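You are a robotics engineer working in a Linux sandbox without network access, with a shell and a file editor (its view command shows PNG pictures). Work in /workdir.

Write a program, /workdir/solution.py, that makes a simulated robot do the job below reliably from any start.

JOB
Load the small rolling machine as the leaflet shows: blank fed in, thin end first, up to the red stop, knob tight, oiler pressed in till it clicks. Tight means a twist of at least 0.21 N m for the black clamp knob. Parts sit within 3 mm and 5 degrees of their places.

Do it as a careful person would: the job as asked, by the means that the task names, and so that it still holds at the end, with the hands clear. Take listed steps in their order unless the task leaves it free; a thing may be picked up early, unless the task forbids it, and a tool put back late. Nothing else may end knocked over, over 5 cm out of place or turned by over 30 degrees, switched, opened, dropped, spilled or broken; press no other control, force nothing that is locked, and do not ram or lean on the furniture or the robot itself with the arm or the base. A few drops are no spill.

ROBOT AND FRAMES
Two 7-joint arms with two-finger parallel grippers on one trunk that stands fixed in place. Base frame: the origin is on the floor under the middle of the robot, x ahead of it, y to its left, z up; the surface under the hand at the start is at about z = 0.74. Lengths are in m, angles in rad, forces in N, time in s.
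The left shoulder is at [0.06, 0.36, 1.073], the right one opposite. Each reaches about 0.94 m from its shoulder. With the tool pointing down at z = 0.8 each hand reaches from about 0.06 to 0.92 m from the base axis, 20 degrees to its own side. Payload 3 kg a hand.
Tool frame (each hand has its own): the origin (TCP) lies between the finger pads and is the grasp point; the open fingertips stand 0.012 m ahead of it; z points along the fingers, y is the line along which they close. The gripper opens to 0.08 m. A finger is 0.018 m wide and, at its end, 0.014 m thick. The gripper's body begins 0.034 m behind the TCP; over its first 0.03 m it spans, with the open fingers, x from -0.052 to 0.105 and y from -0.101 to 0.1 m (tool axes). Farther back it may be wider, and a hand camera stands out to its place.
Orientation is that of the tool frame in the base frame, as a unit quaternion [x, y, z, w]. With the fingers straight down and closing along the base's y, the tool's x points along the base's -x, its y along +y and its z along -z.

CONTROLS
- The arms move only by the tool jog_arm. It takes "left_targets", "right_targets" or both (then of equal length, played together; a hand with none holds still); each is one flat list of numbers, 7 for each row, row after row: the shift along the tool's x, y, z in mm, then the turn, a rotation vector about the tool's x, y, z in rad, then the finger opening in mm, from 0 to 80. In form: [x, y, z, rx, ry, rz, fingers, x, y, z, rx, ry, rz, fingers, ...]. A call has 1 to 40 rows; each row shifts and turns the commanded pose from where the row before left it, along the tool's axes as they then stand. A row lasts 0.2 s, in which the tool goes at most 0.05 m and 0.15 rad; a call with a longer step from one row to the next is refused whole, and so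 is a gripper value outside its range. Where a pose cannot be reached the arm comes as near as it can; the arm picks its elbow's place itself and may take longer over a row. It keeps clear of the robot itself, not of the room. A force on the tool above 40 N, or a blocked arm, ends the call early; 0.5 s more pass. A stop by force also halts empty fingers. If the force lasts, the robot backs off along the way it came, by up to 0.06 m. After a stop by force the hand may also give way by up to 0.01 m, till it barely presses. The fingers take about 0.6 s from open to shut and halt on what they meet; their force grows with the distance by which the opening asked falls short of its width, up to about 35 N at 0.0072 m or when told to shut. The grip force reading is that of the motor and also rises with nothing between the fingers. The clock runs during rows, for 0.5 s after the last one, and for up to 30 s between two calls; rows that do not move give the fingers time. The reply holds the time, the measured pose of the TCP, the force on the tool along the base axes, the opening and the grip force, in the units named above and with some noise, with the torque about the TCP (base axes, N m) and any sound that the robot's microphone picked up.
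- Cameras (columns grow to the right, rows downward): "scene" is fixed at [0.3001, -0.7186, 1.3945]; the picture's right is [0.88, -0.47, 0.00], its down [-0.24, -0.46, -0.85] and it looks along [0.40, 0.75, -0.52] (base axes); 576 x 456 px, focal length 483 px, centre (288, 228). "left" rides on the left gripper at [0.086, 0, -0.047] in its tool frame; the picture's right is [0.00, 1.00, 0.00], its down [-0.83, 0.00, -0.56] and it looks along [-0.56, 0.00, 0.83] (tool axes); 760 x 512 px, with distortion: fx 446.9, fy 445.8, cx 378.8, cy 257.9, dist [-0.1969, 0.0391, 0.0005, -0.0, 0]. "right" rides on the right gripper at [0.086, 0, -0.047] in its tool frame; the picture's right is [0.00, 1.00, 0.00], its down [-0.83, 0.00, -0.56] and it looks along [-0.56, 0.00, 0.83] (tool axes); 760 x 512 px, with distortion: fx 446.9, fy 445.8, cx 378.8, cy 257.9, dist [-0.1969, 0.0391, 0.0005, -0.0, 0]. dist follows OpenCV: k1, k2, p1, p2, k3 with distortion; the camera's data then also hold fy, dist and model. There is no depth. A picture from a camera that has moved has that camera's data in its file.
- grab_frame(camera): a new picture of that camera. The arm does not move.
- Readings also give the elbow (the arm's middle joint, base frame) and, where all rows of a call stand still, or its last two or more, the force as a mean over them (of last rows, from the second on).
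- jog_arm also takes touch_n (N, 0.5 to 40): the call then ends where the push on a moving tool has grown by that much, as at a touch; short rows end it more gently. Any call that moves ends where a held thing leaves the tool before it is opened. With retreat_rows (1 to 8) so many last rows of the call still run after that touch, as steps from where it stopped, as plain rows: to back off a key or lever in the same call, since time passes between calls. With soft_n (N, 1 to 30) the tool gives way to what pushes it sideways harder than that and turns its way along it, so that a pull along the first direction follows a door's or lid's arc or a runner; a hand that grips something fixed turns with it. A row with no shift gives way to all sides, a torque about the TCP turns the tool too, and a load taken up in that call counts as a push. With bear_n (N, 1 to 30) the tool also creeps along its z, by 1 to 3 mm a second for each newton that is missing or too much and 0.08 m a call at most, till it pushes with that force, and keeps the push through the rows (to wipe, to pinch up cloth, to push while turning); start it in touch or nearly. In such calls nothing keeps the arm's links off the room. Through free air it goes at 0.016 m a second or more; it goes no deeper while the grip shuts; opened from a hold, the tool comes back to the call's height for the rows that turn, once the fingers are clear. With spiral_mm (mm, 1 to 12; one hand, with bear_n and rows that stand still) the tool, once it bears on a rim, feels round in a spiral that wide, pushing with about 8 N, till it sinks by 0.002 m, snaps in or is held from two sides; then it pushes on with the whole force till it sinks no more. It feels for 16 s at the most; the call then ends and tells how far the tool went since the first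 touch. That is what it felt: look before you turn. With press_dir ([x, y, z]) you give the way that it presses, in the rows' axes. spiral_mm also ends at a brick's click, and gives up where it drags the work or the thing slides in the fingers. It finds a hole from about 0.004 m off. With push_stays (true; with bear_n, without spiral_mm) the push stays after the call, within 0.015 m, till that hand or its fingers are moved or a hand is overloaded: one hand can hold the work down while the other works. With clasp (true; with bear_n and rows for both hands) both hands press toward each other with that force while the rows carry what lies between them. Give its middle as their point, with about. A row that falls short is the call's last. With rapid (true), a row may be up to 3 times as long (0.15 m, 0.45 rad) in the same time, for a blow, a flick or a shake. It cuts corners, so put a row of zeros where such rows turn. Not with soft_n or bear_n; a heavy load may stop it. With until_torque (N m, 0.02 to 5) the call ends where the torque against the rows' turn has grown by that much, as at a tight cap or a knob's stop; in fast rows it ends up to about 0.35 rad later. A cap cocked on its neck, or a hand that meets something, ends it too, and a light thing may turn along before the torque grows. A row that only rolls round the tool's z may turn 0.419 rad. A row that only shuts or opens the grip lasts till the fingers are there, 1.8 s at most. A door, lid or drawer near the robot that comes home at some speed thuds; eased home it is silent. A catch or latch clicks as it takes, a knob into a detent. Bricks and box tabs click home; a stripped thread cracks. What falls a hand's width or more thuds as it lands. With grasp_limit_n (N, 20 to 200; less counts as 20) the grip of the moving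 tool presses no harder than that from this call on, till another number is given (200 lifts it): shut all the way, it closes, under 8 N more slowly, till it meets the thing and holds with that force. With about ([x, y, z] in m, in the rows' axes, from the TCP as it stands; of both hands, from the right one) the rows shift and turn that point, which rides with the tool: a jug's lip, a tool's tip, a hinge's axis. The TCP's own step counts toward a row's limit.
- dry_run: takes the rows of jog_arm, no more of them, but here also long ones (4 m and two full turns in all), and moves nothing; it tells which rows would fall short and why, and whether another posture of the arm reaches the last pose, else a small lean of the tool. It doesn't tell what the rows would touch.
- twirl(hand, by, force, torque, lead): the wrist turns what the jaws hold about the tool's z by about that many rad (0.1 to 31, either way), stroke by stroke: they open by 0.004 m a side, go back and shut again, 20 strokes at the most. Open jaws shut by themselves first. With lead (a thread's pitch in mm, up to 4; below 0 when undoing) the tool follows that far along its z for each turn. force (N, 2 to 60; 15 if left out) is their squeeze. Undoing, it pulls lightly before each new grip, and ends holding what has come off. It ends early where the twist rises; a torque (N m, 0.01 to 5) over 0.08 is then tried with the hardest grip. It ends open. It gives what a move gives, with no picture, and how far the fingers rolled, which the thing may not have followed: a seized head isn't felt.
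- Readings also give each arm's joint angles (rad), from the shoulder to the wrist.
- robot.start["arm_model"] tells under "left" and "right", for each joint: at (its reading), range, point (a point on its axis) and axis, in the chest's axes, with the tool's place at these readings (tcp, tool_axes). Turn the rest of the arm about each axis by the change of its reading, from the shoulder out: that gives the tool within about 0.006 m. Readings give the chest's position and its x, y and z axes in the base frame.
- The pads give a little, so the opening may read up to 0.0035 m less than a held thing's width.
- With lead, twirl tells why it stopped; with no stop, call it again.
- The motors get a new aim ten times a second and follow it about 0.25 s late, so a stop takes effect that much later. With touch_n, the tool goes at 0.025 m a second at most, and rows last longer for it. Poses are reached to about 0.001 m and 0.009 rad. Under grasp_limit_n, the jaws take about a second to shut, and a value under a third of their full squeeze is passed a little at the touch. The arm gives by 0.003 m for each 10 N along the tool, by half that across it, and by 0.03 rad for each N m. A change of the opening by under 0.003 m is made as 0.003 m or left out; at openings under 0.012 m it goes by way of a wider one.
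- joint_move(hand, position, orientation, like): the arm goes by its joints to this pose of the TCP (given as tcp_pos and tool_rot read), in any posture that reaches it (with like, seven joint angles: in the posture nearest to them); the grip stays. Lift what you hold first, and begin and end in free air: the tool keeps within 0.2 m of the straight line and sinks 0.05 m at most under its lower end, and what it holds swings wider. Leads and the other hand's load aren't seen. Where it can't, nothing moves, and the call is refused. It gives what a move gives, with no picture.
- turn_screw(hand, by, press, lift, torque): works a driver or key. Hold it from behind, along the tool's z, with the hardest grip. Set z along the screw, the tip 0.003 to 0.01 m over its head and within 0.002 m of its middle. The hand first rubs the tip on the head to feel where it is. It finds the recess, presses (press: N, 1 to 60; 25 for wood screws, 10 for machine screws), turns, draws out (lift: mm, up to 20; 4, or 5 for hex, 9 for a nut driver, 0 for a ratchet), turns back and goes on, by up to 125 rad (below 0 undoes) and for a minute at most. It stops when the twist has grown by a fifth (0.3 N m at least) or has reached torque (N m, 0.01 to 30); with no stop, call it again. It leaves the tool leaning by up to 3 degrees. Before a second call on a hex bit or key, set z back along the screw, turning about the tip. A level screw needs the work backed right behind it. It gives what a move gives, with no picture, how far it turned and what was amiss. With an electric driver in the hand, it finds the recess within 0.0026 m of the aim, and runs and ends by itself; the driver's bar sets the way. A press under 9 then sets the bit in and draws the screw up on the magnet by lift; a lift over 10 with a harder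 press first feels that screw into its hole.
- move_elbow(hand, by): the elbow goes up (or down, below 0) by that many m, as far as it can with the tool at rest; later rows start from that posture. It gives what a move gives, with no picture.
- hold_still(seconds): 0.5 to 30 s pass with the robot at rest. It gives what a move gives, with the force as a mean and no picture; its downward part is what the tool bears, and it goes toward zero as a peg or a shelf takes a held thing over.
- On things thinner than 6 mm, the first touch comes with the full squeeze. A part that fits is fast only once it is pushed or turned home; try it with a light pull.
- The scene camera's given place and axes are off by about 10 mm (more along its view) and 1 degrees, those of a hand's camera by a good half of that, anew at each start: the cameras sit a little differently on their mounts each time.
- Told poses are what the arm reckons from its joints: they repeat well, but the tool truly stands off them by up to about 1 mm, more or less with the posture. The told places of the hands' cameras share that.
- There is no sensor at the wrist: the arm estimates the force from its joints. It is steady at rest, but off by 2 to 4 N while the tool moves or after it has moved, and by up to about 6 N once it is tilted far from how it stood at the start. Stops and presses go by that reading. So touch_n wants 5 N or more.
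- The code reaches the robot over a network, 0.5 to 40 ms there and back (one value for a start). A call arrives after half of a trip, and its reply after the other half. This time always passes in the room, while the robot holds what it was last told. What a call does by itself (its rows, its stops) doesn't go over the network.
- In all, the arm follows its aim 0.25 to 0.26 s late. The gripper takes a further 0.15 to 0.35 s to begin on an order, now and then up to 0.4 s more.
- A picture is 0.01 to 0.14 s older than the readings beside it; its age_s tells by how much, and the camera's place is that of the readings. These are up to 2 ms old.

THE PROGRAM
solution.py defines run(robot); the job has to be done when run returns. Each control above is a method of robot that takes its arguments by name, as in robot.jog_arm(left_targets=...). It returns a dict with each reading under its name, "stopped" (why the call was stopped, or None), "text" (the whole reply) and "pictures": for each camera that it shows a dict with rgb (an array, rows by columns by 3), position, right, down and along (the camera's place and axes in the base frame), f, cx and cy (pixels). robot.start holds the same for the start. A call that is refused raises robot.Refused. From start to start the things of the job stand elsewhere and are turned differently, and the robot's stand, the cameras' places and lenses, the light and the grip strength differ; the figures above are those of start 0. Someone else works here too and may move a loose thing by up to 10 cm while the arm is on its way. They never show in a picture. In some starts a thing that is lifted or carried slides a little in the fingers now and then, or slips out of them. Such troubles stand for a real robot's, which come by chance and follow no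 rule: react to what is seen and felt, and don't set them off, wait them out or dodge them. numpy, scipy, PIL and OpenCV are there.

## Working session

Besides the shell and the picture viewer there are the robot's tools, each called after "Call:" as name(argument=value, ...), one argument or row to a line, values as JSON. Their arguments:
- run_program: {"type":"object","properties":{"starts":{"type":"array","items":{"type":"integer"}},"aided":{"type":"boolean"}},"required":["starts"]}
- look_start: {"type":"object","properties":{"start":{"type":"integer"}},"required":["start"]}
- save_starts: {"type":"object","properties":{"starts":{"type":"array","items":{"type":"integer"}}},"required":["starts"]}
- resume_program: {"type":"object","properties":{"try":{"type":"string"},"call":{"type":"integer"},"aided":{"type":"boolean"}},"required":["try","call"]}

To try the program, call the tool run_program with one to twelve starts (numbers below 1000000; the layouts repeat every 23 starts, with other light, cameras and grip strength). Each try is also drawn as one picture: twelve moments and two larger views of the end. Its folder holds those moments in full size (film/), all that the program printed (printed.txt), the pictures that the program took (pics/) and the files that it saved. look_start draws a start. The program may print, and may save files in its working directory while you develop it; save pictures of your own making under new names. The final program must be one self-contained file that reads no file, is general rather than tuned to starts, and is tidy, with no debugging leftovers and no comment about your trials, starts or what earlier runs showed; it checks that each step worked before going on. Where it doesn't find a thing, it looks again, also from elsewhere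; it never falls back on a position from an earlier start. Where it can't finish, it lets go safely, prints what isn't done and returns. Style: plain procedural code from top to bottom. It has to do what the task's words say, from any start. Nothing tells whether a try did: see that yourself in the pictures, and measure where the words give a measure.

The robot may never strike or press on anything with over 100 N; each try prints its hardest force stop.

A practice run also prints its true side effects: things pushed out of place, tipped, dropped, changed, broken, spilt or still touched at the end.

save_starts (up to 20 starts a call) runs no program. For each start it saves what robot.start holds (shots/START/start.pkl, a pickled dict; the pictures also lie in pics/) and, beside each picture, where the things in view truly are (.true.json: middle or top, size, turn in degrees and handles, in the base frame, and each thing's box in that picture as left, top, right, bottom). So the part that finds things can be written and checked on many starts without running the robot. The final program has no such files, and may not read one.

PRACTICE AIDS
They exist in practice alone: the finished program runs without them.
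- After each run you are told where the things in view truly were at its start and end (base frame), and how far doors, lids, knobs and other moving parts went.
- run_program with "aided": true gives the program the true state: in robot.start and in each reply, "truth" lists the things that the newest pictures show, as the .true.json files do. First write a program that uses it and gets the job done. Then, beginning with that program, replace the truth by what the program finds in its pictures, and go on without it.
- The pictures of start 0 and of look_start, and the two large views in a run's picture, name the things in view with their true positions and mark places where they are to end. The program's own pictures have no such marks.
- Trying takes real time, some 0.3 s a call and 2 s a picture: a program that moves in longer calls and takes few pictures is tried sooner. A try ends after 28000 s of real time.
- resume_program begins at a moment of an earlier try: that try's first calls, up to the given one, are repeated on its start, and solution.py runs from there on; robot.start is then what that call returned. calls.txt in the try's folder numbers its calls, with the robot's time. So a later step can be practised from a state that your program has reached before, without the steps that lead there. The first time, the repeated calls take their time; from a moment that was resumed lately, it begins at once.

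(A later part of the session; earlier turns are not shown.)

```bash
cd /workdir && cat src/30_see.py src/40_room.py
```

```text
# ---------------------------------------------------------------- pictures

MOUNT = {"left": np.eye(4), "right": np.eye(4)}       # how each camera truly sits, against how it is told


def make_view(hand, picture, tool, opening):
    """A hand camera's picture with its place, the fingers that hide a part of it, and its colour slopes."""
    u, _, vt = np.linalg.svd(np.array([picture["right"], picture["down"], picture["along"]], float).T)
    rgb = cv2.GaussianBlur(picture["rgb"].astype(np.float32), (0, 0), 0.7)
    level = cv2.blur(cv2.dilate(rgb, np.ones((9, 9))) + cv2.erode(rgb, np.ones((9, 9))), (3, 3)) / 2 + 25
    gx, gy = (cv2.Sobel(rgb, cv2.CV_32F, *d, scale=1 / 8) / level for d in ((1, 0), (0, 1)))
    return {"hand": hand, "told": frame(np.array(picture["position"]) * 1000, u @ vt), "off": np.eye(4),
            "focal": np.array([picture["f"], picture.get("fy", picture["f"])]),
            "centre": np.array([picture["cx"], picture["cy"]]), "dist": np.array(picture["dist"], float),
            "tool": tool, "fingers": [(FINGER, tool @ turn(EZ, a) @ shift(0, opening / 2, 0)) for a in (0, 180)],
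            "rgb": rgb, "slopes": np.dstack([(gx * gx).mean(2), (gx * gy).mean(2), (gy * gy).mean(2)])}


def camera(view):
    return view["told"] @ MOUNT[view["hand"]] @ view["off"]


def project(view, points):
    """The pixels of these points, and which of them lie in the picture."""
    local = carry(inv(camera(view)), points)
    depth = np.maximum(local[..., 2], 1.0)
    x, y = (local[..., 0] / depth).clip(-1.5, 1.5), (local[..., 1] / depth).clip(-1.5, 1.5)
    k1, k2, p1, p2, k3 = view["dist"]
    r2 = x * x + y * y
    bulge = 1 + r2 * (k1 + r2 * (k2 + r2 * k3))
    pixels = np.stack([x * bulge + 2 * p1 * x * y + p2 * (r2 + 2 * x * x),
                       y * bulge + 2 * p2 * x * y + p1 * (r2 + 2 * y * y)], -1) * view["focal"] + view["centre"]
    inside = (local[..., 2] > 20) & (pixels > 4).all(-1) & (pixels < np.array(view["rgb"].shape[1::-1]) - 5).all(-1)
    return pixels, inside


def sample(image, pixels):
    flat = pixels.reshape(-1, 2).astype(np.float32)
    padded = np.resize(flat, (len(flat) // 1024 + 1, 1024, 2)) if len(flat) else np.zeros((1, 1, 2), np.float32)
    values = cv2.remap(image, padded, None, cv2.INTER_LINEAR, borderMode=cv2.BORDER_REPLICATE)
    return values.reshape(-1, *image.shape[2:])[:len(flat)].reshape(pixels.shape[:-1] + image.shape[2:])


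def seen_edges(model, pose, view, others):
    """The model's edge points that this view shows: their numbers, places, pixels and normals in the picture."""
    eye = camera(view)[:3, 3]
    to_eye = carry(inv(pose), eye) - model["at"]
    front1, front2 = (to_eye * model["n1"]).sum(1) > 0, (to_eye * model["n2"]).sum(1) > 0
    index = np.nonzero((front1 != front2) | (model["sharp"] & front1))[0]
    points = carry(pose, model["at"][index])
    pixels, keep = project(view, points)
    for other, other_pose in [(model, pose)] + view["fingers"] + others:
        keep[keep] = ~hidden_by(other, other_pose, points[keep], eye)
    index, points, pixels = index[keep], points[keep], pixels[keep]
    way = project(view, points + model["way"][index] @ pose[:3, :3].T)[0] - pixels
    normals = way[:, ::-1] * (1, -1) / (np.linalg.norm(way, axis=1, keepdims=True) + 1e-9)
    return index, points, pixels, normals


def edge_strength(view, pixels, normals):
    xx, xy, yy = np.moveaxis(sample(view["slopes"], pixels), -1, 0)
    nx, ny = normals[..., 0], normals[..., 1]
    across = np.maximum(xx * nx * nx + 2 * xy * nx * ny + yy * ny * ny, 0)
    return np.sqrt(across) - np.sqrt(np.maximum(xx + yy - across, 0))


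def best_slide(view, pixels, normals, slide):
    """The shift of a whole outline, up to slide pixels, that lays most of it on edges."""
    pixels, normals = pixels[::len(pixels) // 400 + 1], normals[::len(pixels) // 400 + 1]
    steps = np.arange(-slide, slide + 1.0)
    strength = edge_strength(view, pixels[:, None] + steps[:, None] * normals[:, None], normals[:, None])
    strength = ndimage.gaussian_filter1d(strength.clip(0, 0.08), 1.0, axis=1)
    shifts = np.stack(np.meshgrid(steps, steps), -1).reshape(-1, 2)
    shifts = shifts[np.linalg.norm(shifts, axis=1) <= slide]
    gain = strength[np.arange(len(pixels)), np.round(shifts @ normals.T).astype(int) + slide].sum(1)
    return shifts[(gain * (1 - 0.1 * np.linalg.norm(shifts, axis=1) / slide)).argmax()]


def match_edges(model, pose, view, others, reach, slide=0):
    """Looks across each edge point, up to reach pixels, for the edge in the picture.

    Gives the points, the pixels by which a shift of each would move it, its offset and a weight."""
    index, points, pixels, normals = seen_edges(model, pose, view, others)
    slid = best_slide(view, pixels, normals, slide) if slide and len(index) else np.zeros(2)
    steps = np.arange(-reach - 1.0, reach + 2)
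    strength = edge_strength(view, (pixels + slid)[:, None] + steps[:, None] * normals[:, None], normals[:, None])
    before, here, after = strength[:, :-2], strength[:, 1:-1], strength[:, 2:]
    merit = np.where((here > before) & (here >= after), np.sqrt(here.clip(0, 0.15)), 0)
    best = (merit * np.exp(-(steps[1:-1] / reach) ** 2)).argmax(1)
    pick = np.arange(len(best)), best
    bend = np.minimum(before[pick] - 2 * here[pick] + after[pick], -1e-9)
    offset = normals @ slid + steps[1:-1][best] + (0.5 * (before[pick] - after[pick]) / bend).clip(-0.5, 0.5)
    weight = np.where(merit[pick] > 0, ((here[pick] - 0.008) / 0.03).clip(0, 1), 0)
    slope = np.stack([((project(view, points + e)[0] - pixels) * normals).sum(1) for e in np.eye(3)], 1)
    return {"index": index, "points": points, "slope": slope, "offset": offset, "weight": weight}


def twist_rows(found, pose):
    """How the offsets change as the points shift along and turn about the axes of that pose."""
    axes = pose[:3, :3]
    return np.hstack([found["slope"] @ axes, np.cross(found["points"] - pose[:3, 3], found["slope"]) @ axes])


def robust_step(rows, offset, weight, stiffness, drift, scale):
    """The step that removes the offsets, held back by a spring to where the fit began; strays count little."""
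    step = np.zeros(rows.shape[1])
    for ease in (8, 3, 1.5, 1, 1):
        w = weight / (1 + ((offset - rows @ step) / (scale * ease)) ** 2) ** 2
        step = np.linalg.solve((rows.T * w) @ rows + np.diag(stiffness), rows.T @ (w * offset) - stiffness * drift)
    return step


def find_mount(hand, views):
    """Sets a camera's mount roughly, by where its pictures show the pads of the open fingers."""
    views = [v for v in views if v["hand"] == hand]
    MOUNT[hand] = np.eye(4)
    steady = cv2.GaussianBlur(np.median([v["slopes"] for v in views], axis=0), (0, 0), 2.5)
    view = {**views[0], "fingers": [], "slopes": steady}
    fingers = [(pad, pose) for pad, (_, pose) in zip(PADS, views[0]["fingers"])]
    points = np.vstack([carry(pose, pad["at"][::2]) for pad, pose in fingers])
    ways = np.vstack([pad["way"][::2] @ pose[:3, :3].T for pad, pose in fingers])
    shifts = np.mgrid[-21:21.1:1.4, -21:21.1:1.4, -32:32.1:2].reshape(3, -1).T
    points = points - (shifts @ view["told"][:3, :3].T)[:, None]
    pixels, inside = project(view, points)
    along = project(view, points + ways)[0] - pixels
    normals = along[..., ::-1] * (1, -1) / np.linalg.norm(along, axis=-1, keepdims=True)
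    gain = (edge_strength(view, pixels, normals).clip(0, 0.1) * inside).sum(1)
    MOUNT[hand] = shift(*shifts[gain.argmax()])


def calibrate(machine, views, others):
    """Fits the machine's pose, both cameras' mounts and each view's small error of pose together."""
    hands = list(MOUNT)
    spread = np.r_[50, 50, 3, 1e-4, 1e-4, 0.1, np.tile([10, 10, 15, 0.012, 0.012, 0.012], 2),
                   np.tile([0.6, 0.6, 0.6, 8e-4, 8e-4, 8e-4], len(views))]
    for reach, slide in ((3, 20), (3, 12), (3, 6), (3, 3), (3, 0), (2, 0), (2, 0)):
        rows, offset, weight = [], [], []
        for i, view in enumerate(views):
            bare = {**view, "fingers": [], "off": np.eye(4)}
            found = [match_edges(MACHINE, machine, view, others, reach, slide)]
            found += [match_edges(pad, pose, bare, [], reach, slide // 3) for pad, (_, pose) in zip(PADS, view["fingers"])]
            for edges in found:
                row = np.zeros((len(edges["offset"]), len(spread)))
                mount = 6 + 6 * hands.index(view["hand"])
                row[:, mount:mount + 6] = -twist_rows(edges, camera(view))
                if edges is found[0]:
                    row[:, :6], row[:, 18 + 6 * i:24 + 6 * i] = twist_rows(edges, machine), row[:, mount:mount + 6]
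                rows.append(row), offset.append(edges["offset"]), weight.append(edges["weight"])
        drift = np.concatenate([np.zeros(6)] + [np.r_[p[:3, 3], rotvec(p)]
                                                for p in [MOUNT[h] for h in hands] + [v["off"] for v in views]])
        step = robust_step(np.vstack(rows), np.concatenate(offset), 0.2 * np.concatenate(weight),
                           spread ** -2.0, drift, 0.5 + max(reach, slide / 2) / 3).reshape(-1, 6)
        machine = nudged(machine, step[0])
        for hand, change in zip(hands, step[1:3]):
            MOUNT[hand] = nudged(MOUNT[hand], change)
        for view, change in zip(views, step[3:]):
            view["off"] = nudged(view["off"], change)
    return machine


def refine(model, pose, views, others, spread, passes, axes=np.eye(3), pivot=None):
    """Fits a thing's pose to the pictures; spread tells how far it may be off along and about these axes."""
    origin = frame(carry(pose, model["middle"]) if pivot is None else pivot, axes)
    drift = np.zeros(6)
    for reach, slide in passes:
        found = [match_edges(model, pose, v, others, reach, slide) for v in views]
        step = robust_step(np.vstack([twist_rows(f, origin) for f in found]),
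                           np.concatenate([f["offset"] for f in found]),
                           0.3 * np.concatenate([f["weight"] for f in found]),
                           np.asarray(spread, float) ** -2, drift, 0.5 + reach / 3)
        moved = nudged(origin, step)
        pose, origin, drift = moved @ inv(origin) @ pose, frame(moved[:3, 3], axes), drift + step
    return pose


def edge_support(model, pose, views, others):
    """The share of the model's visible edges that the pictures bear out, and how many points were in view."""
    found = [match_edges(model, pose, v, others, 2) for v in views]
    good = np.concatenate([f["weight"] * np.exp(-(f["offset"] / 1.2) ** 2) for f in found])
    return good.sum() / max(len(good), 1), len(good)


# ---------------------------------------------------------------- colours

BENCH_TINT = {}                       # the bench's colour in each camera, against which all others are judged
CELL = 4.0
PLAN_X, PLAN_Y = np.arange(440, 1090, CELL), np.arange(-780, 660, CELL)
PLAN = np.stack(np.meshgrid(PLAN_X, PLAN_Y, indexing="ij"), -1)


def outline_mask(view, things, grow):
    """The pixels that these things cover."""
    mask = np.zeros(view["rgb"].shape[:2], np.uint8)
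    for model, pose in things:
        for part in model["solids"]:
            corners = carry(pose, part["corners"])
            if len(corners) <= 12:
                share = np.linspace(0, 1, 7)[:, None, None, None]
                corners = (corners * share + corners[:, None] * (1 - share)).reshape(-1, 3)
            corners = corners[carry(inv(camera(view)), corners)[:, 2] > 10]
            if len(corners) > 2:
                cv2.fillConvexPoly(mask, cv2.convexHull(project(view, corners)[0].round().astype(np.int32)), 1)
    return cv2.dilate(mask, np.ones((2 * grow + 1,) * 2, np.uint8)) > 0


def colours(view):
    """For each colour of the job, where the picture shows it."""
    if "colours" not in view:
        level = np.log(view["rgb"] + 6)
        tint = np.dstack([level[..., 0] - level[..., 1], level[..., 0] - level[..., 2]])
        free = ~outline_mask(view, view["fingers"], 12)
        if view["hand"] not in BENCH_TINT:
            lit = tint[free & (level[..., 1] > np.percentile(level[..., 1], 30)) & (tint[..., 0] > -0.1)]
            BENCH_TINT[view["hand"]] = np.median(lit[lit[:, 1] > np.percentile(lit[:, 1], 80)], axis=0)
        rg, rb = np.moveaxis(tint - BENCH_TINT[view["hand"]], -1, 0)
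        bench = (np.abs(rg) < 0.07) & (np.abs(rb) < 0.15)
        light = level[..., 1] - np.median(level[..., 1][bench] if bench.mean() > 0.02 else level[..., 1])
        red = rg > 0.62
        green = (rg < -0.35) & (rb - rg > -0.12)
        blue = (rb < -0.8) & (rb - rg < -0.33)
        plain = (rb < -0.17) & ~green & ~blue
        view["free"] = free
        view["colours"] = {"red": red, "green": green, "blue": blue, "bench": bench,
                           "gold": ((rb > 0.25) | (rg > 0.14)) & ~red,
                           "black": plain & (light < -0.55), "grey": plain & (light > -0.7)}
    return view["colours"]


def colour_votes(view, colour, points, blind=None):
    """For each point whether the picture shows that colour there, and whether it can tell."""
    shown = colours(view)[colour]
    pixels, counts = project(view, points)
    column, row = np.moveaxis(np.where(counts[..., None], pixels, 0).round().astype(int), -1, 0)
    counts &= view["free"][row, column] if blind is None else (view["free"] & ~blind)[row, column]
    return shown[row, column] & counts, counts


def plan_view(views, colour, heights, blinds=None):
    """Over the bench, the share of the pictures that show that colour at these heights."""
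    points = np.dstack([PLAN, np.broadcast_to(heights, PLAN.shape[:2])])
    votes = [colour_votes(v, colour, points, b) for v, b in zip(views, blinds or [None] * len(views))]
    return (np.sum([v[0] for v in votes], 0) / (np.sum([v[1] for v in votes], 0) + 0.3)).astype(np.float32)


def best_overlay(patches, yaws, z):
    """Where a pattern of rectangles, each on its plan view and with its weight, fits best: the score and the pose."""
    size = int(max(np.abs(box).max() for _, box, _ in patches) * 1.2 / CELL) + 2
    x, y = np.meshgrid(*[np.arange(-size, size + 1) * CELL] * 2, indexing="ij")
    best = -np.inf, None
    for yaw in yaws:
        c, s = np.cos(np.radians(yaw)), np.sin(np.radians(yaw))
        u, v = c * x + s * y, c * y - s * x
        score = 0
        for plan, (x0, x1, y0, y1), weight in patches:
            kernel = ((u >= x0) & (u <= x1) & (v >= y0) & (v <= y1)).astype(np.float32)
            score = score + cv2.filter2D(plan, -1, kernel * weight / kernel.sum(), borderType=cv2.BORDER_CONSTANT)
        if score.max() > best[0]:
            best = score.max(), shift(*PLAN[np.unravel_index(score.argmax(), score.shape)], z) @ turn(EZ, yaw)
    return best


def spot_machine(views, bench_z):
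    """The machine by its pattern: a bright rail with dark pockets, the dark lid and the black rack beside it."""
    grey, black = (plan_view(views, c, bench_z + RAIL_Z) for c in ("grey", "black"))
    low_bench, low_black = (plan_view(views, c, bench_z + 2) for c in ("bench", "black"))
    lid = plan_view(views, "black", bench_z + 123)
    return best_overlay([(grey, (-30, 44, -180, -120), 0.2), (grey, (-92, -60, -20, 10), 0.1),
                         *[(black, (-18, 18, y - 10, y + 10), 0.1) for y in (*REST_YS, STUD[1])],
                         (lid, (-88, 88, 120, 205), 0.15), (low_black, (-120, -80, -365, -75), 0.1),
                         (low_black, (-178, -132, 20, 125), 0.1), (low_bench, (-30, 44, -335, -315), 0.05)],
                        range(-12, 13, 3), bench_z)



# ---------------------------------------------------------------- what is known of the room

SCENE = {"bench": 740.0, "top": None, "machine": None, "leaflet": None}
PARTS = {}                            # the pose of each loose part, by its name
LAST_SEEN = {}                        # for a part that has gone missing, where it last was
DONE = []                             # the parts that are fitted
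HELD = {}                             # for a hand that holds a part: its name and its pose in the tool's frame
MAP_CORNER, MAP_SIZE = np.array([400.0, -800.0]), (800, 1500)
GAPS = np.array([1, 2, 3, 5, 8, 12, 20])
TRAVEL_Z = 140.0                      # what travels stays this high, above any loose part


def kind(name):
    return name.split()[-1]


def model_of(name):
    return MODELS[kind(name)]


def loose_parts():
    return [name for name in PARTS if name not in DONE]


def surroundings(*left_out):
    """The things that may hide something or stand in the way, each as its model and its pose."""
    fixed = [(m, SCENE[key]) for m, key in ((MACHINE, "machine"), (LEAFLET, "leaflet")) if SCENE[key] is not None]
    return fixed + [(model_of(name), pose) for name, pose in PARTS.items() if name not in left_out]


def height_map(things):
    """For each mm of the bench, how high these things stand on it."""
    heights = np.zeros(MAP_SIZE, np.float32)
    for model, pose in things:
        for part in model["solids"]:
            corners = carry(pose, part["corners"]) - (*MAP_CORNER, SCENE["bench"])
            low = np.floor(corners[:, :2].min(0)).astype(int).clip(0, MAP_SIZE)
            high = (np.ceil(corners[:, :2].max(0)).astype(int) + 1).clip(0, MAP_SIZE)
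            x, y = np.ogrid[low[0]:high[0], low[1]:high[1]]
            top = np.full(high - low, np.inf)
            for a, b, c, d in ConvexHull(corners).equations:
                if c > 1e-3:
                    top = np.minimum(top, (0.3 * np.hypot(a, b) - d - a * x - b * y) / c)
            for a, b, d in ConvexHull(corners[:, :2]).equations:
                top[a * x + b * y + d > 0.3] = 0
            patch = heights[low[0]:high[0], low[1]:high[1]]
            patch[:] = np.maximum(patch, top)
    return heights


def widened(heights, gap):
    return cv2.dilate(heights, cv2.getStructuringElement(cv2.MORPH_ELLIPSE, (2 * gap + 1,) * 2))


def obstacle_map(things):
    """The height map, widened by each of the gaps."""
    layers = [height_map(things)]
    for step in np.diff(np.r_[0, GAPS]):
        layers.append(widened(layers[-1], int(step)))
    return np.dstack(layers[1:])


def height_at(heights, points):
    cell = np.round(points[..., :2] - MAP_CORNER).astype(int).clip(0, np.array(MAP_SIZE) - 1)
    return heights[cell[..., 0], cell[..., 1]] + SCENE["bench"]


def carry_all(poses, points):
    return points @ poses[:, :3, :3].transpose(0, 2, 1) + poses[:, None, :3, 3]


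def gap_of(obstacles, points, headroom):
    """For each set of points, the widest of the gaps that they keep; headroom is the share of it kept from above."""
    spare = (points[..., 2:] - height_at(obstacles, points)).min(-2)
    return np.where(spare >= np.maximum(GAPS * headroom, 0.8), GAPS, 0).max(-1)


# ---------------------------------------------------------------- what the arms can reach

SHOULDER = {}
ROLL_MIDDLE, ROLL_SWING = {"left": 45.0, "right": -45.0}, 164.0
UPPER_ARM, FOREARM, WRIST_OFFSET, WRIST_BACK = 326.6, 392.8, 88.0, 207.0
DOWN = np.diag([-1.0, 1.0, -1.0, 1.0])
HAND_SKIN, FINGER_SKIN = skin(HAND["solids"], 9.0), skin(FINGER["solids"], 4.0)
HAND_SKIN = HAND_SKIN[depth_in(HAND, HAND_SKIN) < 1]
WRIST_SKIN = np.vstack([ring(-EZ * 66 * np.cos(a), EZ, 66 * np.sin(a), n) for a, n in ((0, 1), (0.5, 8), (1, 14), (1.5, 18))])


def posture(hand, tools):
    """For each tool pose: the reach to spare, the wrist's roll and its bend to spare, and its two joints."""
    z = tools[:, :3, 2]
    back = tools[:, :3, 3] - WRIST_BACK * z
    along = ((back - SHOULDER[hand]) * z).sum(1)
    across = back - SHOULDER[hand] - along[:, None] * z
    radius = np.linalg.norm(across, axis=1)
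    out = across / radius[:, None]
    stretch = np.hypot(along, radius - WRIST_OFFSET)
    roll = np.degrees(np.arctan2((out * tools[:, :3, 1]).sum(1), -(out * tools[:, :3, 0]).sum(1)))
    corner = np.arccos(((FOREARM ** 2 + stretch ** 2 - UPPER_ARM ** 2) / (2 * FOREARM * stretch)).clip(-1, 1))
    return {"reach": np.minimum(UPPER_ARM + FOREARM - stretch, stretch - 220),
            "roll": (roll - ROLL_MIDDLE[hand] + 180) % 360 - 180,
            "bend": np.degrees(np.arctan2(radius - WRIST_OFFSET, along) - corner) + 21,
            "joints": np.stack([back, back - WRIST_OFFSET * out], 1)}


def strain(hand, tools):
    """A cost for each tool pose that grows toward the arm's limits and is endless beyond them."""
    arm = posture(hand, tools)
    spare = np.array([arm["reach"] - 4, ROLL_SWING - 14 - np.abs(arm["roll"]), arm["bend"] - 4])
    cost = (3 * np.exp(-spare.clip(0) / np.array([[14], [14], [8]]))).sum(0)
    return np.where((spare > 0).all(0), cost, np.inf)


def finger_points(opening):
    one = FINGER_SKIN + EY * opening / 2
    return np.vstack([one, one * (1, -1, 1)])


def body_points(hand, tools):
    wrist = posture(hand, tools)["joints"][:, :, None] + WRIST_SKIN
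    return np.concatenate([carry_all(tools, HAND_SKIN), wrist.reshape(len(tools), -1, 3)], 1)


def lean_and_yaw(tool):
    """A tool's turn, split into a turn about the vertical and then a lean."""
    level = upright(tool, EZ, -EZ)[:3, :3]
    return rotvec(tool[:3, :3] @ level.T), np.arctan2(-level[0, 1], level[1, 1])


def sweep(hand, start, end):
    """Poses along the straight way between two; the hand turns the way round that its wrist allows."""
    (lean0, yaw0), (lean1, yaw1) = lean_and_yaw(start), lean_and_yaw(end)
    ways = []
    for swing in (yaw1 - yaw0 + np.pi) % (2 * np.pi) - np.pi + np.array([0, -2 * np.pi, 2 * np.pi]):
        count = int(max(np.linalg.norm(end[:3, 3] - start[:3, 3]) / 42, np.hypot(swing, np.linalg.norm(lean1 - lean0)) / 0.13)) + 1
        ways.append(np.array([frame(start[:3, 3] * (1 - s) + end[:3, 3] * s,
                                    rot(lean0 * (1 - s) + lean1 * s) @ rot(EZ * (yaw0 + swing * s)) @ DOWN[:3, :3])
                              for s in np.linspace(0, 1, count + 1)]))
        if np.abs(np.diff(posture(hand, ways[-1])["roll"])).max() < 180:
            return ways[-1]
    return ways[0]


def line(start, end, stride=42.0, swing=0.13):
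    """Poses in even steps from one pose to another, without the first."""
    way, spin = end[:3, 3] - start[:3, 3], rotvec(end[:3, :3] @ start[:3, :3].T)
    count = int(max(np.linalg.norm(way) / stride, np.linalg.norm(spin) / swing)) + 1
    return [frame(start[:3, 3] + way * s, rot(spin * s) @ start[:3, :3]) for s in np.arange(1, count + 1) / count]
```

```bash
cd /workdir && cat src/50_move.py src/60_find.py
```

```text
# ---------------------------------------------------------------- moving and looking

LINK = {}                             # the robot and its newest readings
JAWS = {"left": 80.0, "right": 80.0}  # the opening last asked of each hand
AIM = {}                              # the pose last asked of each hand
OTHER = {"left": "right", "right": "left"}


class Trouble(Exception):
    """A step did not go as it should."""


def order(control, **arguments):
    try:
        LINK["reply"] = getattr(LINK["robot"], control)(**arguments)
    except LINK["robot"].Refused as refusal:
        raise Trouble(f"{control} was refused: {refusal}")
    return LINK["reply"]


def reading(hand, name):
    return np.array(LINK["reply"][f"{hand}_{name}"], float)


def tool_pose(hand):
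    return frame(reading(hand, "tcp_pos") * 1000, Rotation.from_quat(reading(hand, "tool_rot")).as_matrix())


def width(hand):
    return float(reading(hand, "grip_width")) * 1000


def follow(hand, poses, still=0, **options):
    """Leads the tool through the poses, and tells why it was stopped, if it was."""
    path = [AIM[hand]] + list(poses)
    steps = [inv(a) @ b for a, b in zip(path, poses)] + [np.eye(4)] * still
    rows = np.array([[*step[:3, 3], *rotvec(step), JAWS[hand]] for step in steps])
    AIM[hand] = path[-1]
    for first in range(0, len(rows), 40):
        reply = order("jog_arm", **{f"{hand}_targets": rows[first:first + 40].ravel().tolist()}, **options)
        if "row's line" in reply["text"]:
            on_line = [pose for a, b in zip(path, poses) for pose in [a] + line(a, b, 0.1, 0.002)]
            AIM[hand] = min(on_line, key=lambda pose, now=tool_pose(hand): np.hypot(*miss(pose, now)))
        elif reply["stopped"] or "out of reach" in reply["text"]:
            AIM[hand] = tool_pose(hand)
        else:
            continue
        break
    if hand in HELD and (width(hand) < 4 or "left the tool" in reply["text"]):
        name = HELD.pop(hand)[0]
        LAST_SEEN[name] = tool_pose(hand)[:3, 3]
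        raise Trouble(f"the {name} has slipped out of the fingers")
    return reply["stopped"]


def set_jaws(hand, opening):
    JAWS[hand] = float(np.clip(opening, 0, 80))
    follow(hand, [], still=2)


def miss(a, b):
    """How far two poses lie apart, in mm and in degrees."""
    return np.linalg.norm(a[:3, 3] - b[:3, 3]), np.degrees(np.linalg.norm(rotvec(inv(a) @ b)))


def move(hand, poses, still=0):
    """A move through free air, which has to arrive."""
    stopped = follow(hand, poses, still)
    distance, angle = miss(tool_pose(hand), poses[-1])
    if stopped or distance > 12 or angle > 5:
        raise Trouble(f"the {hand} hand did not arrive ({stopped or 'out of reach'})")
    now, aim = tool_pose(hand), AIM[hand]     # the arm rounds its aim; a larger gap is an error in the note of it
    gap, twist = now[:3, 3] - aim[:3, 3], rotvec(now @ inv(aim))
    AIM[hand] = frame(now[:3, 3] - gap.clip(-0.6, 0.6), rot(-twist.clip(-0.006, 0.006)) @ now[:3, :3])


def load_points(hand):
    """Points on the fingers and on what they hold, in the tool's frame."""
    points = finger_points(max(width(hand), JAWS[hand]))
    if hand in HELD:
        name, in_hand = HELD[hand]
        points = np.vstack([points, carry(in_hand, skin(model_of(name)["solids"], 8.0))])
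    return points


def route(hand, start, end):
    """The way from one pose to another: straight up, across above everything, and straight down."""
    across = sweep(hand, start, end)
    points = np.concatenate([body_points(hand, across), carry_all(across, load_points(hand))], 1)
    floor = height_at(obstacle_map(surroundings())[..., -1], points) + 15
    lift = (np.maximum(floor, SCENE["bench"] + TRAVEL_Z) - points[..., 2]).max(1)
    across[:, 2, 3] = np.maximum(across[:, 2, 3], (across[:, 2, 3] + lift).max())
    across = sweep(hand, across[0], across[-1])
    return line(start, across[0]) + list(across[1:]) + line(across[-1], end)


def parking(hand):
    return shift(SHOULDER[hand][0] + 330, SHOULDER[hand][1] * 1.3, SCENE["bench"] + 330) @ DOWN


def park(hand):
    if miss(tool_pose(hand), parking(hand))[0] > 30:
        move(hand, route(hand, AIM[hand], parking(hand)))


def travel(hand, target):
    park(OTHER[hand])
    move(hand, route(hand, AIM[hand], target), still=1)


def snap(hand):
    picture = LINK["robot"].grab_frame(camera=hand)["pictures"][hand]
    return make_view(hand, picture, tool_pose(hand), width(hand))


CAMERA_IN_TOOL = shift(86, 0, -47) @ turn(EY, -34.2) @ turn(EZ, 90)


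def viewpoints(target, azimuths, elevations, distance):
    """Tool poses whose camera looks at the target along each of these azimuths, down by each of these elevations."""
    return np.array([frame(target) @ turn(EZ, a) @ turn(EY, 90 + e) @ turn(EZ, 90) @ shift(0, 0, -distance)
                     @ inv(CAMERA_IN_TOOL) for a, e in zip(azimuths, elevations)])


def look_at(hand, target, azimuth, elevation, distance):
    """A picture of the target, from as near to the wished side as the arm gets."""
    sideways, up = (g.ravel() for g in np.meshgrid(np.arange(-90, 91, 10), np.arange(-30, 21, 5)))
    tools = viewpoints(target, azimuth + sideways, elevation + up, distance)
    cost = strain(hand, tools) + (sideways / 25) ** 2 + (up / 10) ** 2
    points = np.concatenate([body_points(hand, tools), carry_all(tools, load_points(hand))], 1)
    floor = np.maximum(height_at(obstacle_map(surroundings())[..., -1], points) + 15, SCENE["bench"] + TRAVEL_Z)
    cost[(points[..., 2] < floor).any(1)] = np.inf
    if np.isinf(cost.min()):
        return []
    JAWS[hand] = 80.0
    travel(hand, tools[cost.argmin()])
    return [snap(hand)]


# For each hand: the point of the machine's frame to look at, the azimuth, the elevation and the distance.
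SURVEY = {"right": [((-60, -330, 0), -60, 62, 400), ((-80, -320, 0), 0, 66, 400), ((-40, -220, 0), 75, 55, 390),
                    ((-10, -140, 20), 35, 78, 330), ((0, -100, 40), 5, 42, 300)],
          "left": [((-60, 180, 0), 55, 62, 400), ((-90, 170, 0), 0, 66, 400), ((-60, 110, 0), -75, 58, 400),
                   ((-20, -30, 20), -35, 78, 330), ((0, -60, 40), -5, 42, 300)]}


def survey():
    views = []
    for hand, looks in SURVEY.items():
        for point, *side in looks:
            views += look_at(hand, carry(SCENE["machine"], point), *side)
    return views


def connect(robot):
    """Takes in the robot's stand; gives the pictures of the start."""
    LINK.update(robot=robot, reply=robot.start)
    chest = frame(np.array(robot.start["chest position"]) * 1000, np.array(robot.start["chest axes"], float).T)
    for hand in JAWS:
        AIM[hand] = tool_pose(hand)
        SHOULDER[hand] = carry(chest, np.array(robot.start["arm_model"][hand]["point"][1]) * 1000)
    return [make_view(hand, robot.start["pictures"][hand], tool_pose(hand), width(hand)) for hand in JAWS]


def sound():
    return LINK["reply"].get("sound")

# ---------------------------------------------------------------- finding the parts

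VOXEL = 3.0
ROUGH = [(3, 8), (3, 4), (3, 0), (2, 0)]
PAINTED = {k: skin([MODELS[k]["solids"][i] for i in solids], 7.0) for k, (_, solids) in PAINT.items()}
BODY_MIDDLE = {"pusher": (0, 0, 34), "oiler": (0, 0, 30)}
SKINS = {k: skin(model["solids"], 5.0) for k, model in MODELS.items()}


def stance(part_kind, axis, degrees):
    """The part as it lies on a level top, with its middle over the origin."""
    pose = turn(axis, degrees)
    middle = carry(pose, MODELS[part_kind]["middle"])
    return shift(-middle[0], -middle[1], -carry(pose, MODELS[part_kind]["corners"])[:, 2].min()) @ pose


def middle_of(name, pose=None):
    return carry(PARTS[name] if pose is None else pose, model_of(name)["middle"])


def blind_spots(view, colour):
    """The pixels in which the machine or the leaflet may pass for a part of that colour."""
    if "fixed" not in view:
        view["fixed"] = outline_mask(view, surroundings(*PARTS), 2)
    return view["fixed"] & (colour in ("black", "grey"))


def colour_share(views, colour, points, blinds):
    votes = [colour_votes(view, colour, points, blind) for view, blind in zip(views, blinds)]
    return np.sum([v[0] for v in votes], 0) / (np.sum([v[1] for v in votes], 0) + 0.3)


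def colour_match(part_kind, pose, views):
    """How much of the part's outline its colour fills, less what spills over it: 0 to 1."""
    colour, painted = PAINT[part_kind]
    solids = [MODELS[part_kind]["solids"][i] for i in painted]
    filled, total = 0, 1
    for view in views:
        outlines = [project(view, carry(pose, part["corners"]))[0].round().astype(np.int32) for part in solids]
        low = (np.vstack(outlines).min(0) - 14).clip(0)
        crop = np.s_[low[1]:max(np.vstack(outlines)[:, 1].max() + 14, 0), low[0]:max(np.vstack(outlines)[:, 0].max() + 14, 0)]
        shown, free = colours(view)[colour][crop], view["free"][crop]
        if shown.size:
            inside = np.zeros(shown.shape, np.uint8)
            for outline in outlines:
                cv2.fillConvexPoly(inside, cv2.convexHull(outline - low.astype(np.int32)), 1)
            around = (widened(inside, 12) > widened(inside, 2)) & ~blind_spots(view, colour)[crop]
            filled += (shown & free & (inside > 0)).sum()
            total += (free & (inside > 0)).sum() + (shown & free & around).sum()
    return filled / total


def judge(part_kind, pose, views, others):
    """A fit with its merit (0 to 1) and its weight of evidence, by the part's edges and its colour."""
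    support, count = edge_support(MODELS[part_kind], pose, views, others)
    match = colour_match(part_kind, pose, views)
    usual = abs(angle_between(pose[:3, 2], EZ) - STANCES[part_kind][0][1]) < 20
    return {"pose": pose, "merit": support * min(1.0, match / 0.5) * min(1.0, count / 40),
            "evidence": (support - 0.2) * count * match * (1.0 if usual else 0.85)}


def fit_lying(part_kind, pose, views, others, leaning=False):
    """Fits a part that lies still. Unless it may lean, its height and tilt are kept."""
    tilt = (6.0 if leaning else 0.05) / MODELS[part_kind]["radius"]
    spread = [6, 6, 4 if leaning else 0.4, tilt, tilt, 0.2]
    return judge(part_kind, refine(MODELS[part_kind], pose, views, others, spread, ROUGH), views, others)


def best_fit(part_kind, guesses, views, others):
    """The best of the fits from these guesses; a leaning one counts only where it is clearly better."""
    views = [v for v in views if project(v, carry(guesses[0], SKINS[part_kind]))[1].any()]
    if not views:
        return {"pose": guesses[0], "merit": 0.0, "evidence": 0.0}
    level = max((fit_lying(part_kind, guess, views, others) for guess in guesses), key=lambda fit: fit["evidence"])
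    leaning = fit_lying(part_kind, level["pose"], views, others, True)
    better = leaning["merit"] > level["merit"] + (0.06 if len(views) > 1 else 0.15)
    differs = max(angle_between(leaning["pose"][2, :3], level["pose"][2, :3]), abs(leaning["pose"][2, 3] - level["pose"][2, 3])) > 3
    return leaning if better and differs else level


def look_alikes(part_kind, pose):
    """The pose, and those that are easily taken for it: turned about the vertical, or end for end."""
    centre = frame(carry(pose, BODY_MIDDLE.get(part_kind, MODELS[part_kind]["middle"])))
    angles = (0, 30, 60) if part_kind == "stop" else (0, 20, 40) if part_kind == "knob" else (0, 180)
    return [centre @ turn(EZ, angle) @ inv(centre) @ pose for angle in angles]


def guesses_at(part_kind, spot, views, blinds, ground):
    """The poses near this spot that lay most of the part within its colour, for each way it can lie."""
    half = int((MODELS[part_kind]["radius"] + 24) / VOXEL)
    corner = np.array([*(spot - half * VOXEL), SCENE["bench"]])
    size = np.array([2 * half + 1, 2 * half + 1, int((2 * MODELS[part_kind]["radius"] + 30) / VOXEL)]).clip(max=(99, 99, 54))
    share = colour_share(views, PAINT[part_kind][0], np.moveaxis(np.indices(size), 0, -1) * VOXEL + corner, blinds)
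    share = ndimage.gaussian_filter(share, 0.7)
    span = 45 if part_kind == "stop" else 18
    offsets = np.mgrid[-span:span + 1:3, -span:span + 1:3, :1].reshape(3, -1).T + (*spot, SCENE["bench"])
    guesses = []
    for number, lie in enumerate(STANCES[part_kind]):
        period = 360 // SECTORS[part_kind] if lie[1] % 180 == 0 else 360
        tries = []
        for yaw in range(0, period, 4 if part_kind == "guard" else 10):
            pose = turn(EZ, yaw) @ stance(part_kind, *lie)
            lowest = carry(pose, SKINS[part_kind])
            lowest = lowest[lowest[:, 2] < 12][::3] + offsets[:, None]
            places = offsets + np.outer((height_at(ground, lowest) - lowest[..., 2]).max(1).clip(0), EZ)
            cells = np.round((carry(pose, PAINTED[part_kind][::2]) + places[:, None] - corner) / VOXEL).astype(int).clip(0, size - 1)
            gain = share[cells[..., 0], cells[..., 1], cells[..., 2]].mean(1)
            tries.append((gain.max(), shift(*places[gain.argmax()]) @ pose))
        gains = np.array([t[0] for t in tries])
        peaks = [t for t, top in zip(tries, ndimage.maximum_filter1d(gains, 5, mode="wrap")) if t[0] >= top]
        guesses += sorted(peaks, key=lambda t: -t[0])[:2] + ([] if number or part_kind == "guard" else tries[::2])
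    best = max(gain for gain, _ in guesses)
    return [pose for gain, pose in guesses if gain > max(0.75 * best, 0.15)]


def blank_guesses(views):
    """The blank shows as a long bright strip with nothing bright beside it, at whatever height it lies."""
    found = []
    for z in (7, 26, RAIL_Z + 7, AXIS_Z):
        grey = plan_view(views, "grey", SCENE["bench"] + z)
        strip = [(grey, (-150, 150, -4, 4), 1.0), (grey, (-150, 150, 12, 20), -0.6), (grey, (-150, 150, -20, -12), -0.6)]
        pose = best_overlay(strip, range(0, 180, 4), SCENE["bench"] + z)[1]
        yaw = np.degrees(np.arctan2(pose[1, 0], pose[0, 0]))
        found.append(best_overlay(strip, yaw + np.arange(-3, 4), SCENE["bench"] + z))
    return [pose @ turn(EZ, flip) @ turn(EZ, 90) @ turn(EX, 90) @ shift(0, 0, along)
            for _, pose in sorted(found, key=lambda f: -f[0])[:3] for flip in (0, 180) for along in (-10, 0, 10)]


def search(part_kind, views, others, near=None):
    """Where the pictures show a part of this kind: a list of fits, the best first."""
    colour = PAINT[part_kind][0]
    if part_kind == "blank":
        groups = [blank_guesses(views)]
    else:
        blinds = [blind_spots(view, colour) for view in views]
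        ground = cv2.erode(height_map(surroundings(*PARTS)), np.ones((7, 7)))
        heights = (118, 28) if part_kind == "guard" else (14, 38) if part_kind in ("rest", "pusher", "stop") else (15,)
        floor = height_at(ground, PLAN).clip(max=SCENE["bench"] + (0 if part_kind == "guard" else PLATE_Z))
        plan = ndimage.gaussian_filter(np.max([plan_view(views, colour, floor + z, blinds) for z in heights], 0), 2.0)
        if near is not None:
            plan[np.linalg.norm(PLAN - near[:2], axis=-1) > 160] = 0
        peaks = np.nonzero((plan >= ndimage.maximum_filter(plan, 11)) & (plan > max(0.2, 0.45 * plan.max())))
        spots = PLAN[peaks][np.argsort(-plan[peaks])][:6]
        groups = [guesses_at(part_kind, spot, views, blinds, ground) for spot in spots]
    found = [best_fit(part_kind, guesses, views, others) for guesses in groups if guesses]
    found = [best_fit(part_kind, look_alikes(part_kind, fit["pose"]), views, others) for fit in found if fit["merit"] > 0.1]
    for model, pose in others:
        found = [f for f in found if (depth_in(model, carry(inv(pose) @ f["pose"], PAINTED[part_kind])) > -2).mean() < 0.3]
    return sorted(found, key=lambda fit: -fit["evidence"])


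def find_leaflet(views):
    """The leaflet by the edge where the bench's colour gives way to paper, then by its outline."""
    others = [(MACHINE, SCENE["machine"])]
    blinds = [outline_mask(view, others, 2) for view in views]
    bench = plan_view(views, "bench", SCENE["bench"], blinds)
    paper = plan_view(views, "grey", SCENE["bench"], blinds)
    paper[(PLAN[..., 0] < SCENE["machine"][0, 3] + 40)] = 0
    _, pose = best_overlay([(bench, (-24, -4, -210, 210), 1.0), (bench, (4, 60, -210, 210), -1.0), (paper, (4, 60, -210, 210), 0.5),
                            (bench, (0, 40, 215, 245), 0.3), (bench, (0, 40, -245, -215), 0.3)], range(-30, 31, 3), SCENE["bench"])
    return refine(LEAFLET, pose, views, others, [10, 20, 0.1, 1e-3, 1e-3, 0.05], [(3, 20), (3, 10), (3, 4), (2, 0)])


def find_top(views):
    """Where the bench's top is, short of its edges."""
    patches, count = ndimage.label(ndimage.binary_opening(plan_view(views, "bench", SCENE["bench"]) > 0.45, iterations=2))
    sizes = np.bincount(patches.ravel())[1:]
    cells = np.argwhere(np.isin(patches, 1 + np.nonzero(sizes > 0.2 * sizes.max())[0]))
    top = cv2.fillConvexPoly(np.zeros(PLAN.shape[:2], np.uint8), cv2.convexHull(cells[:, ::-1].astype(np.int32)), 1)
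    return ndimage.binary_erosion(top, iterations=4)
```

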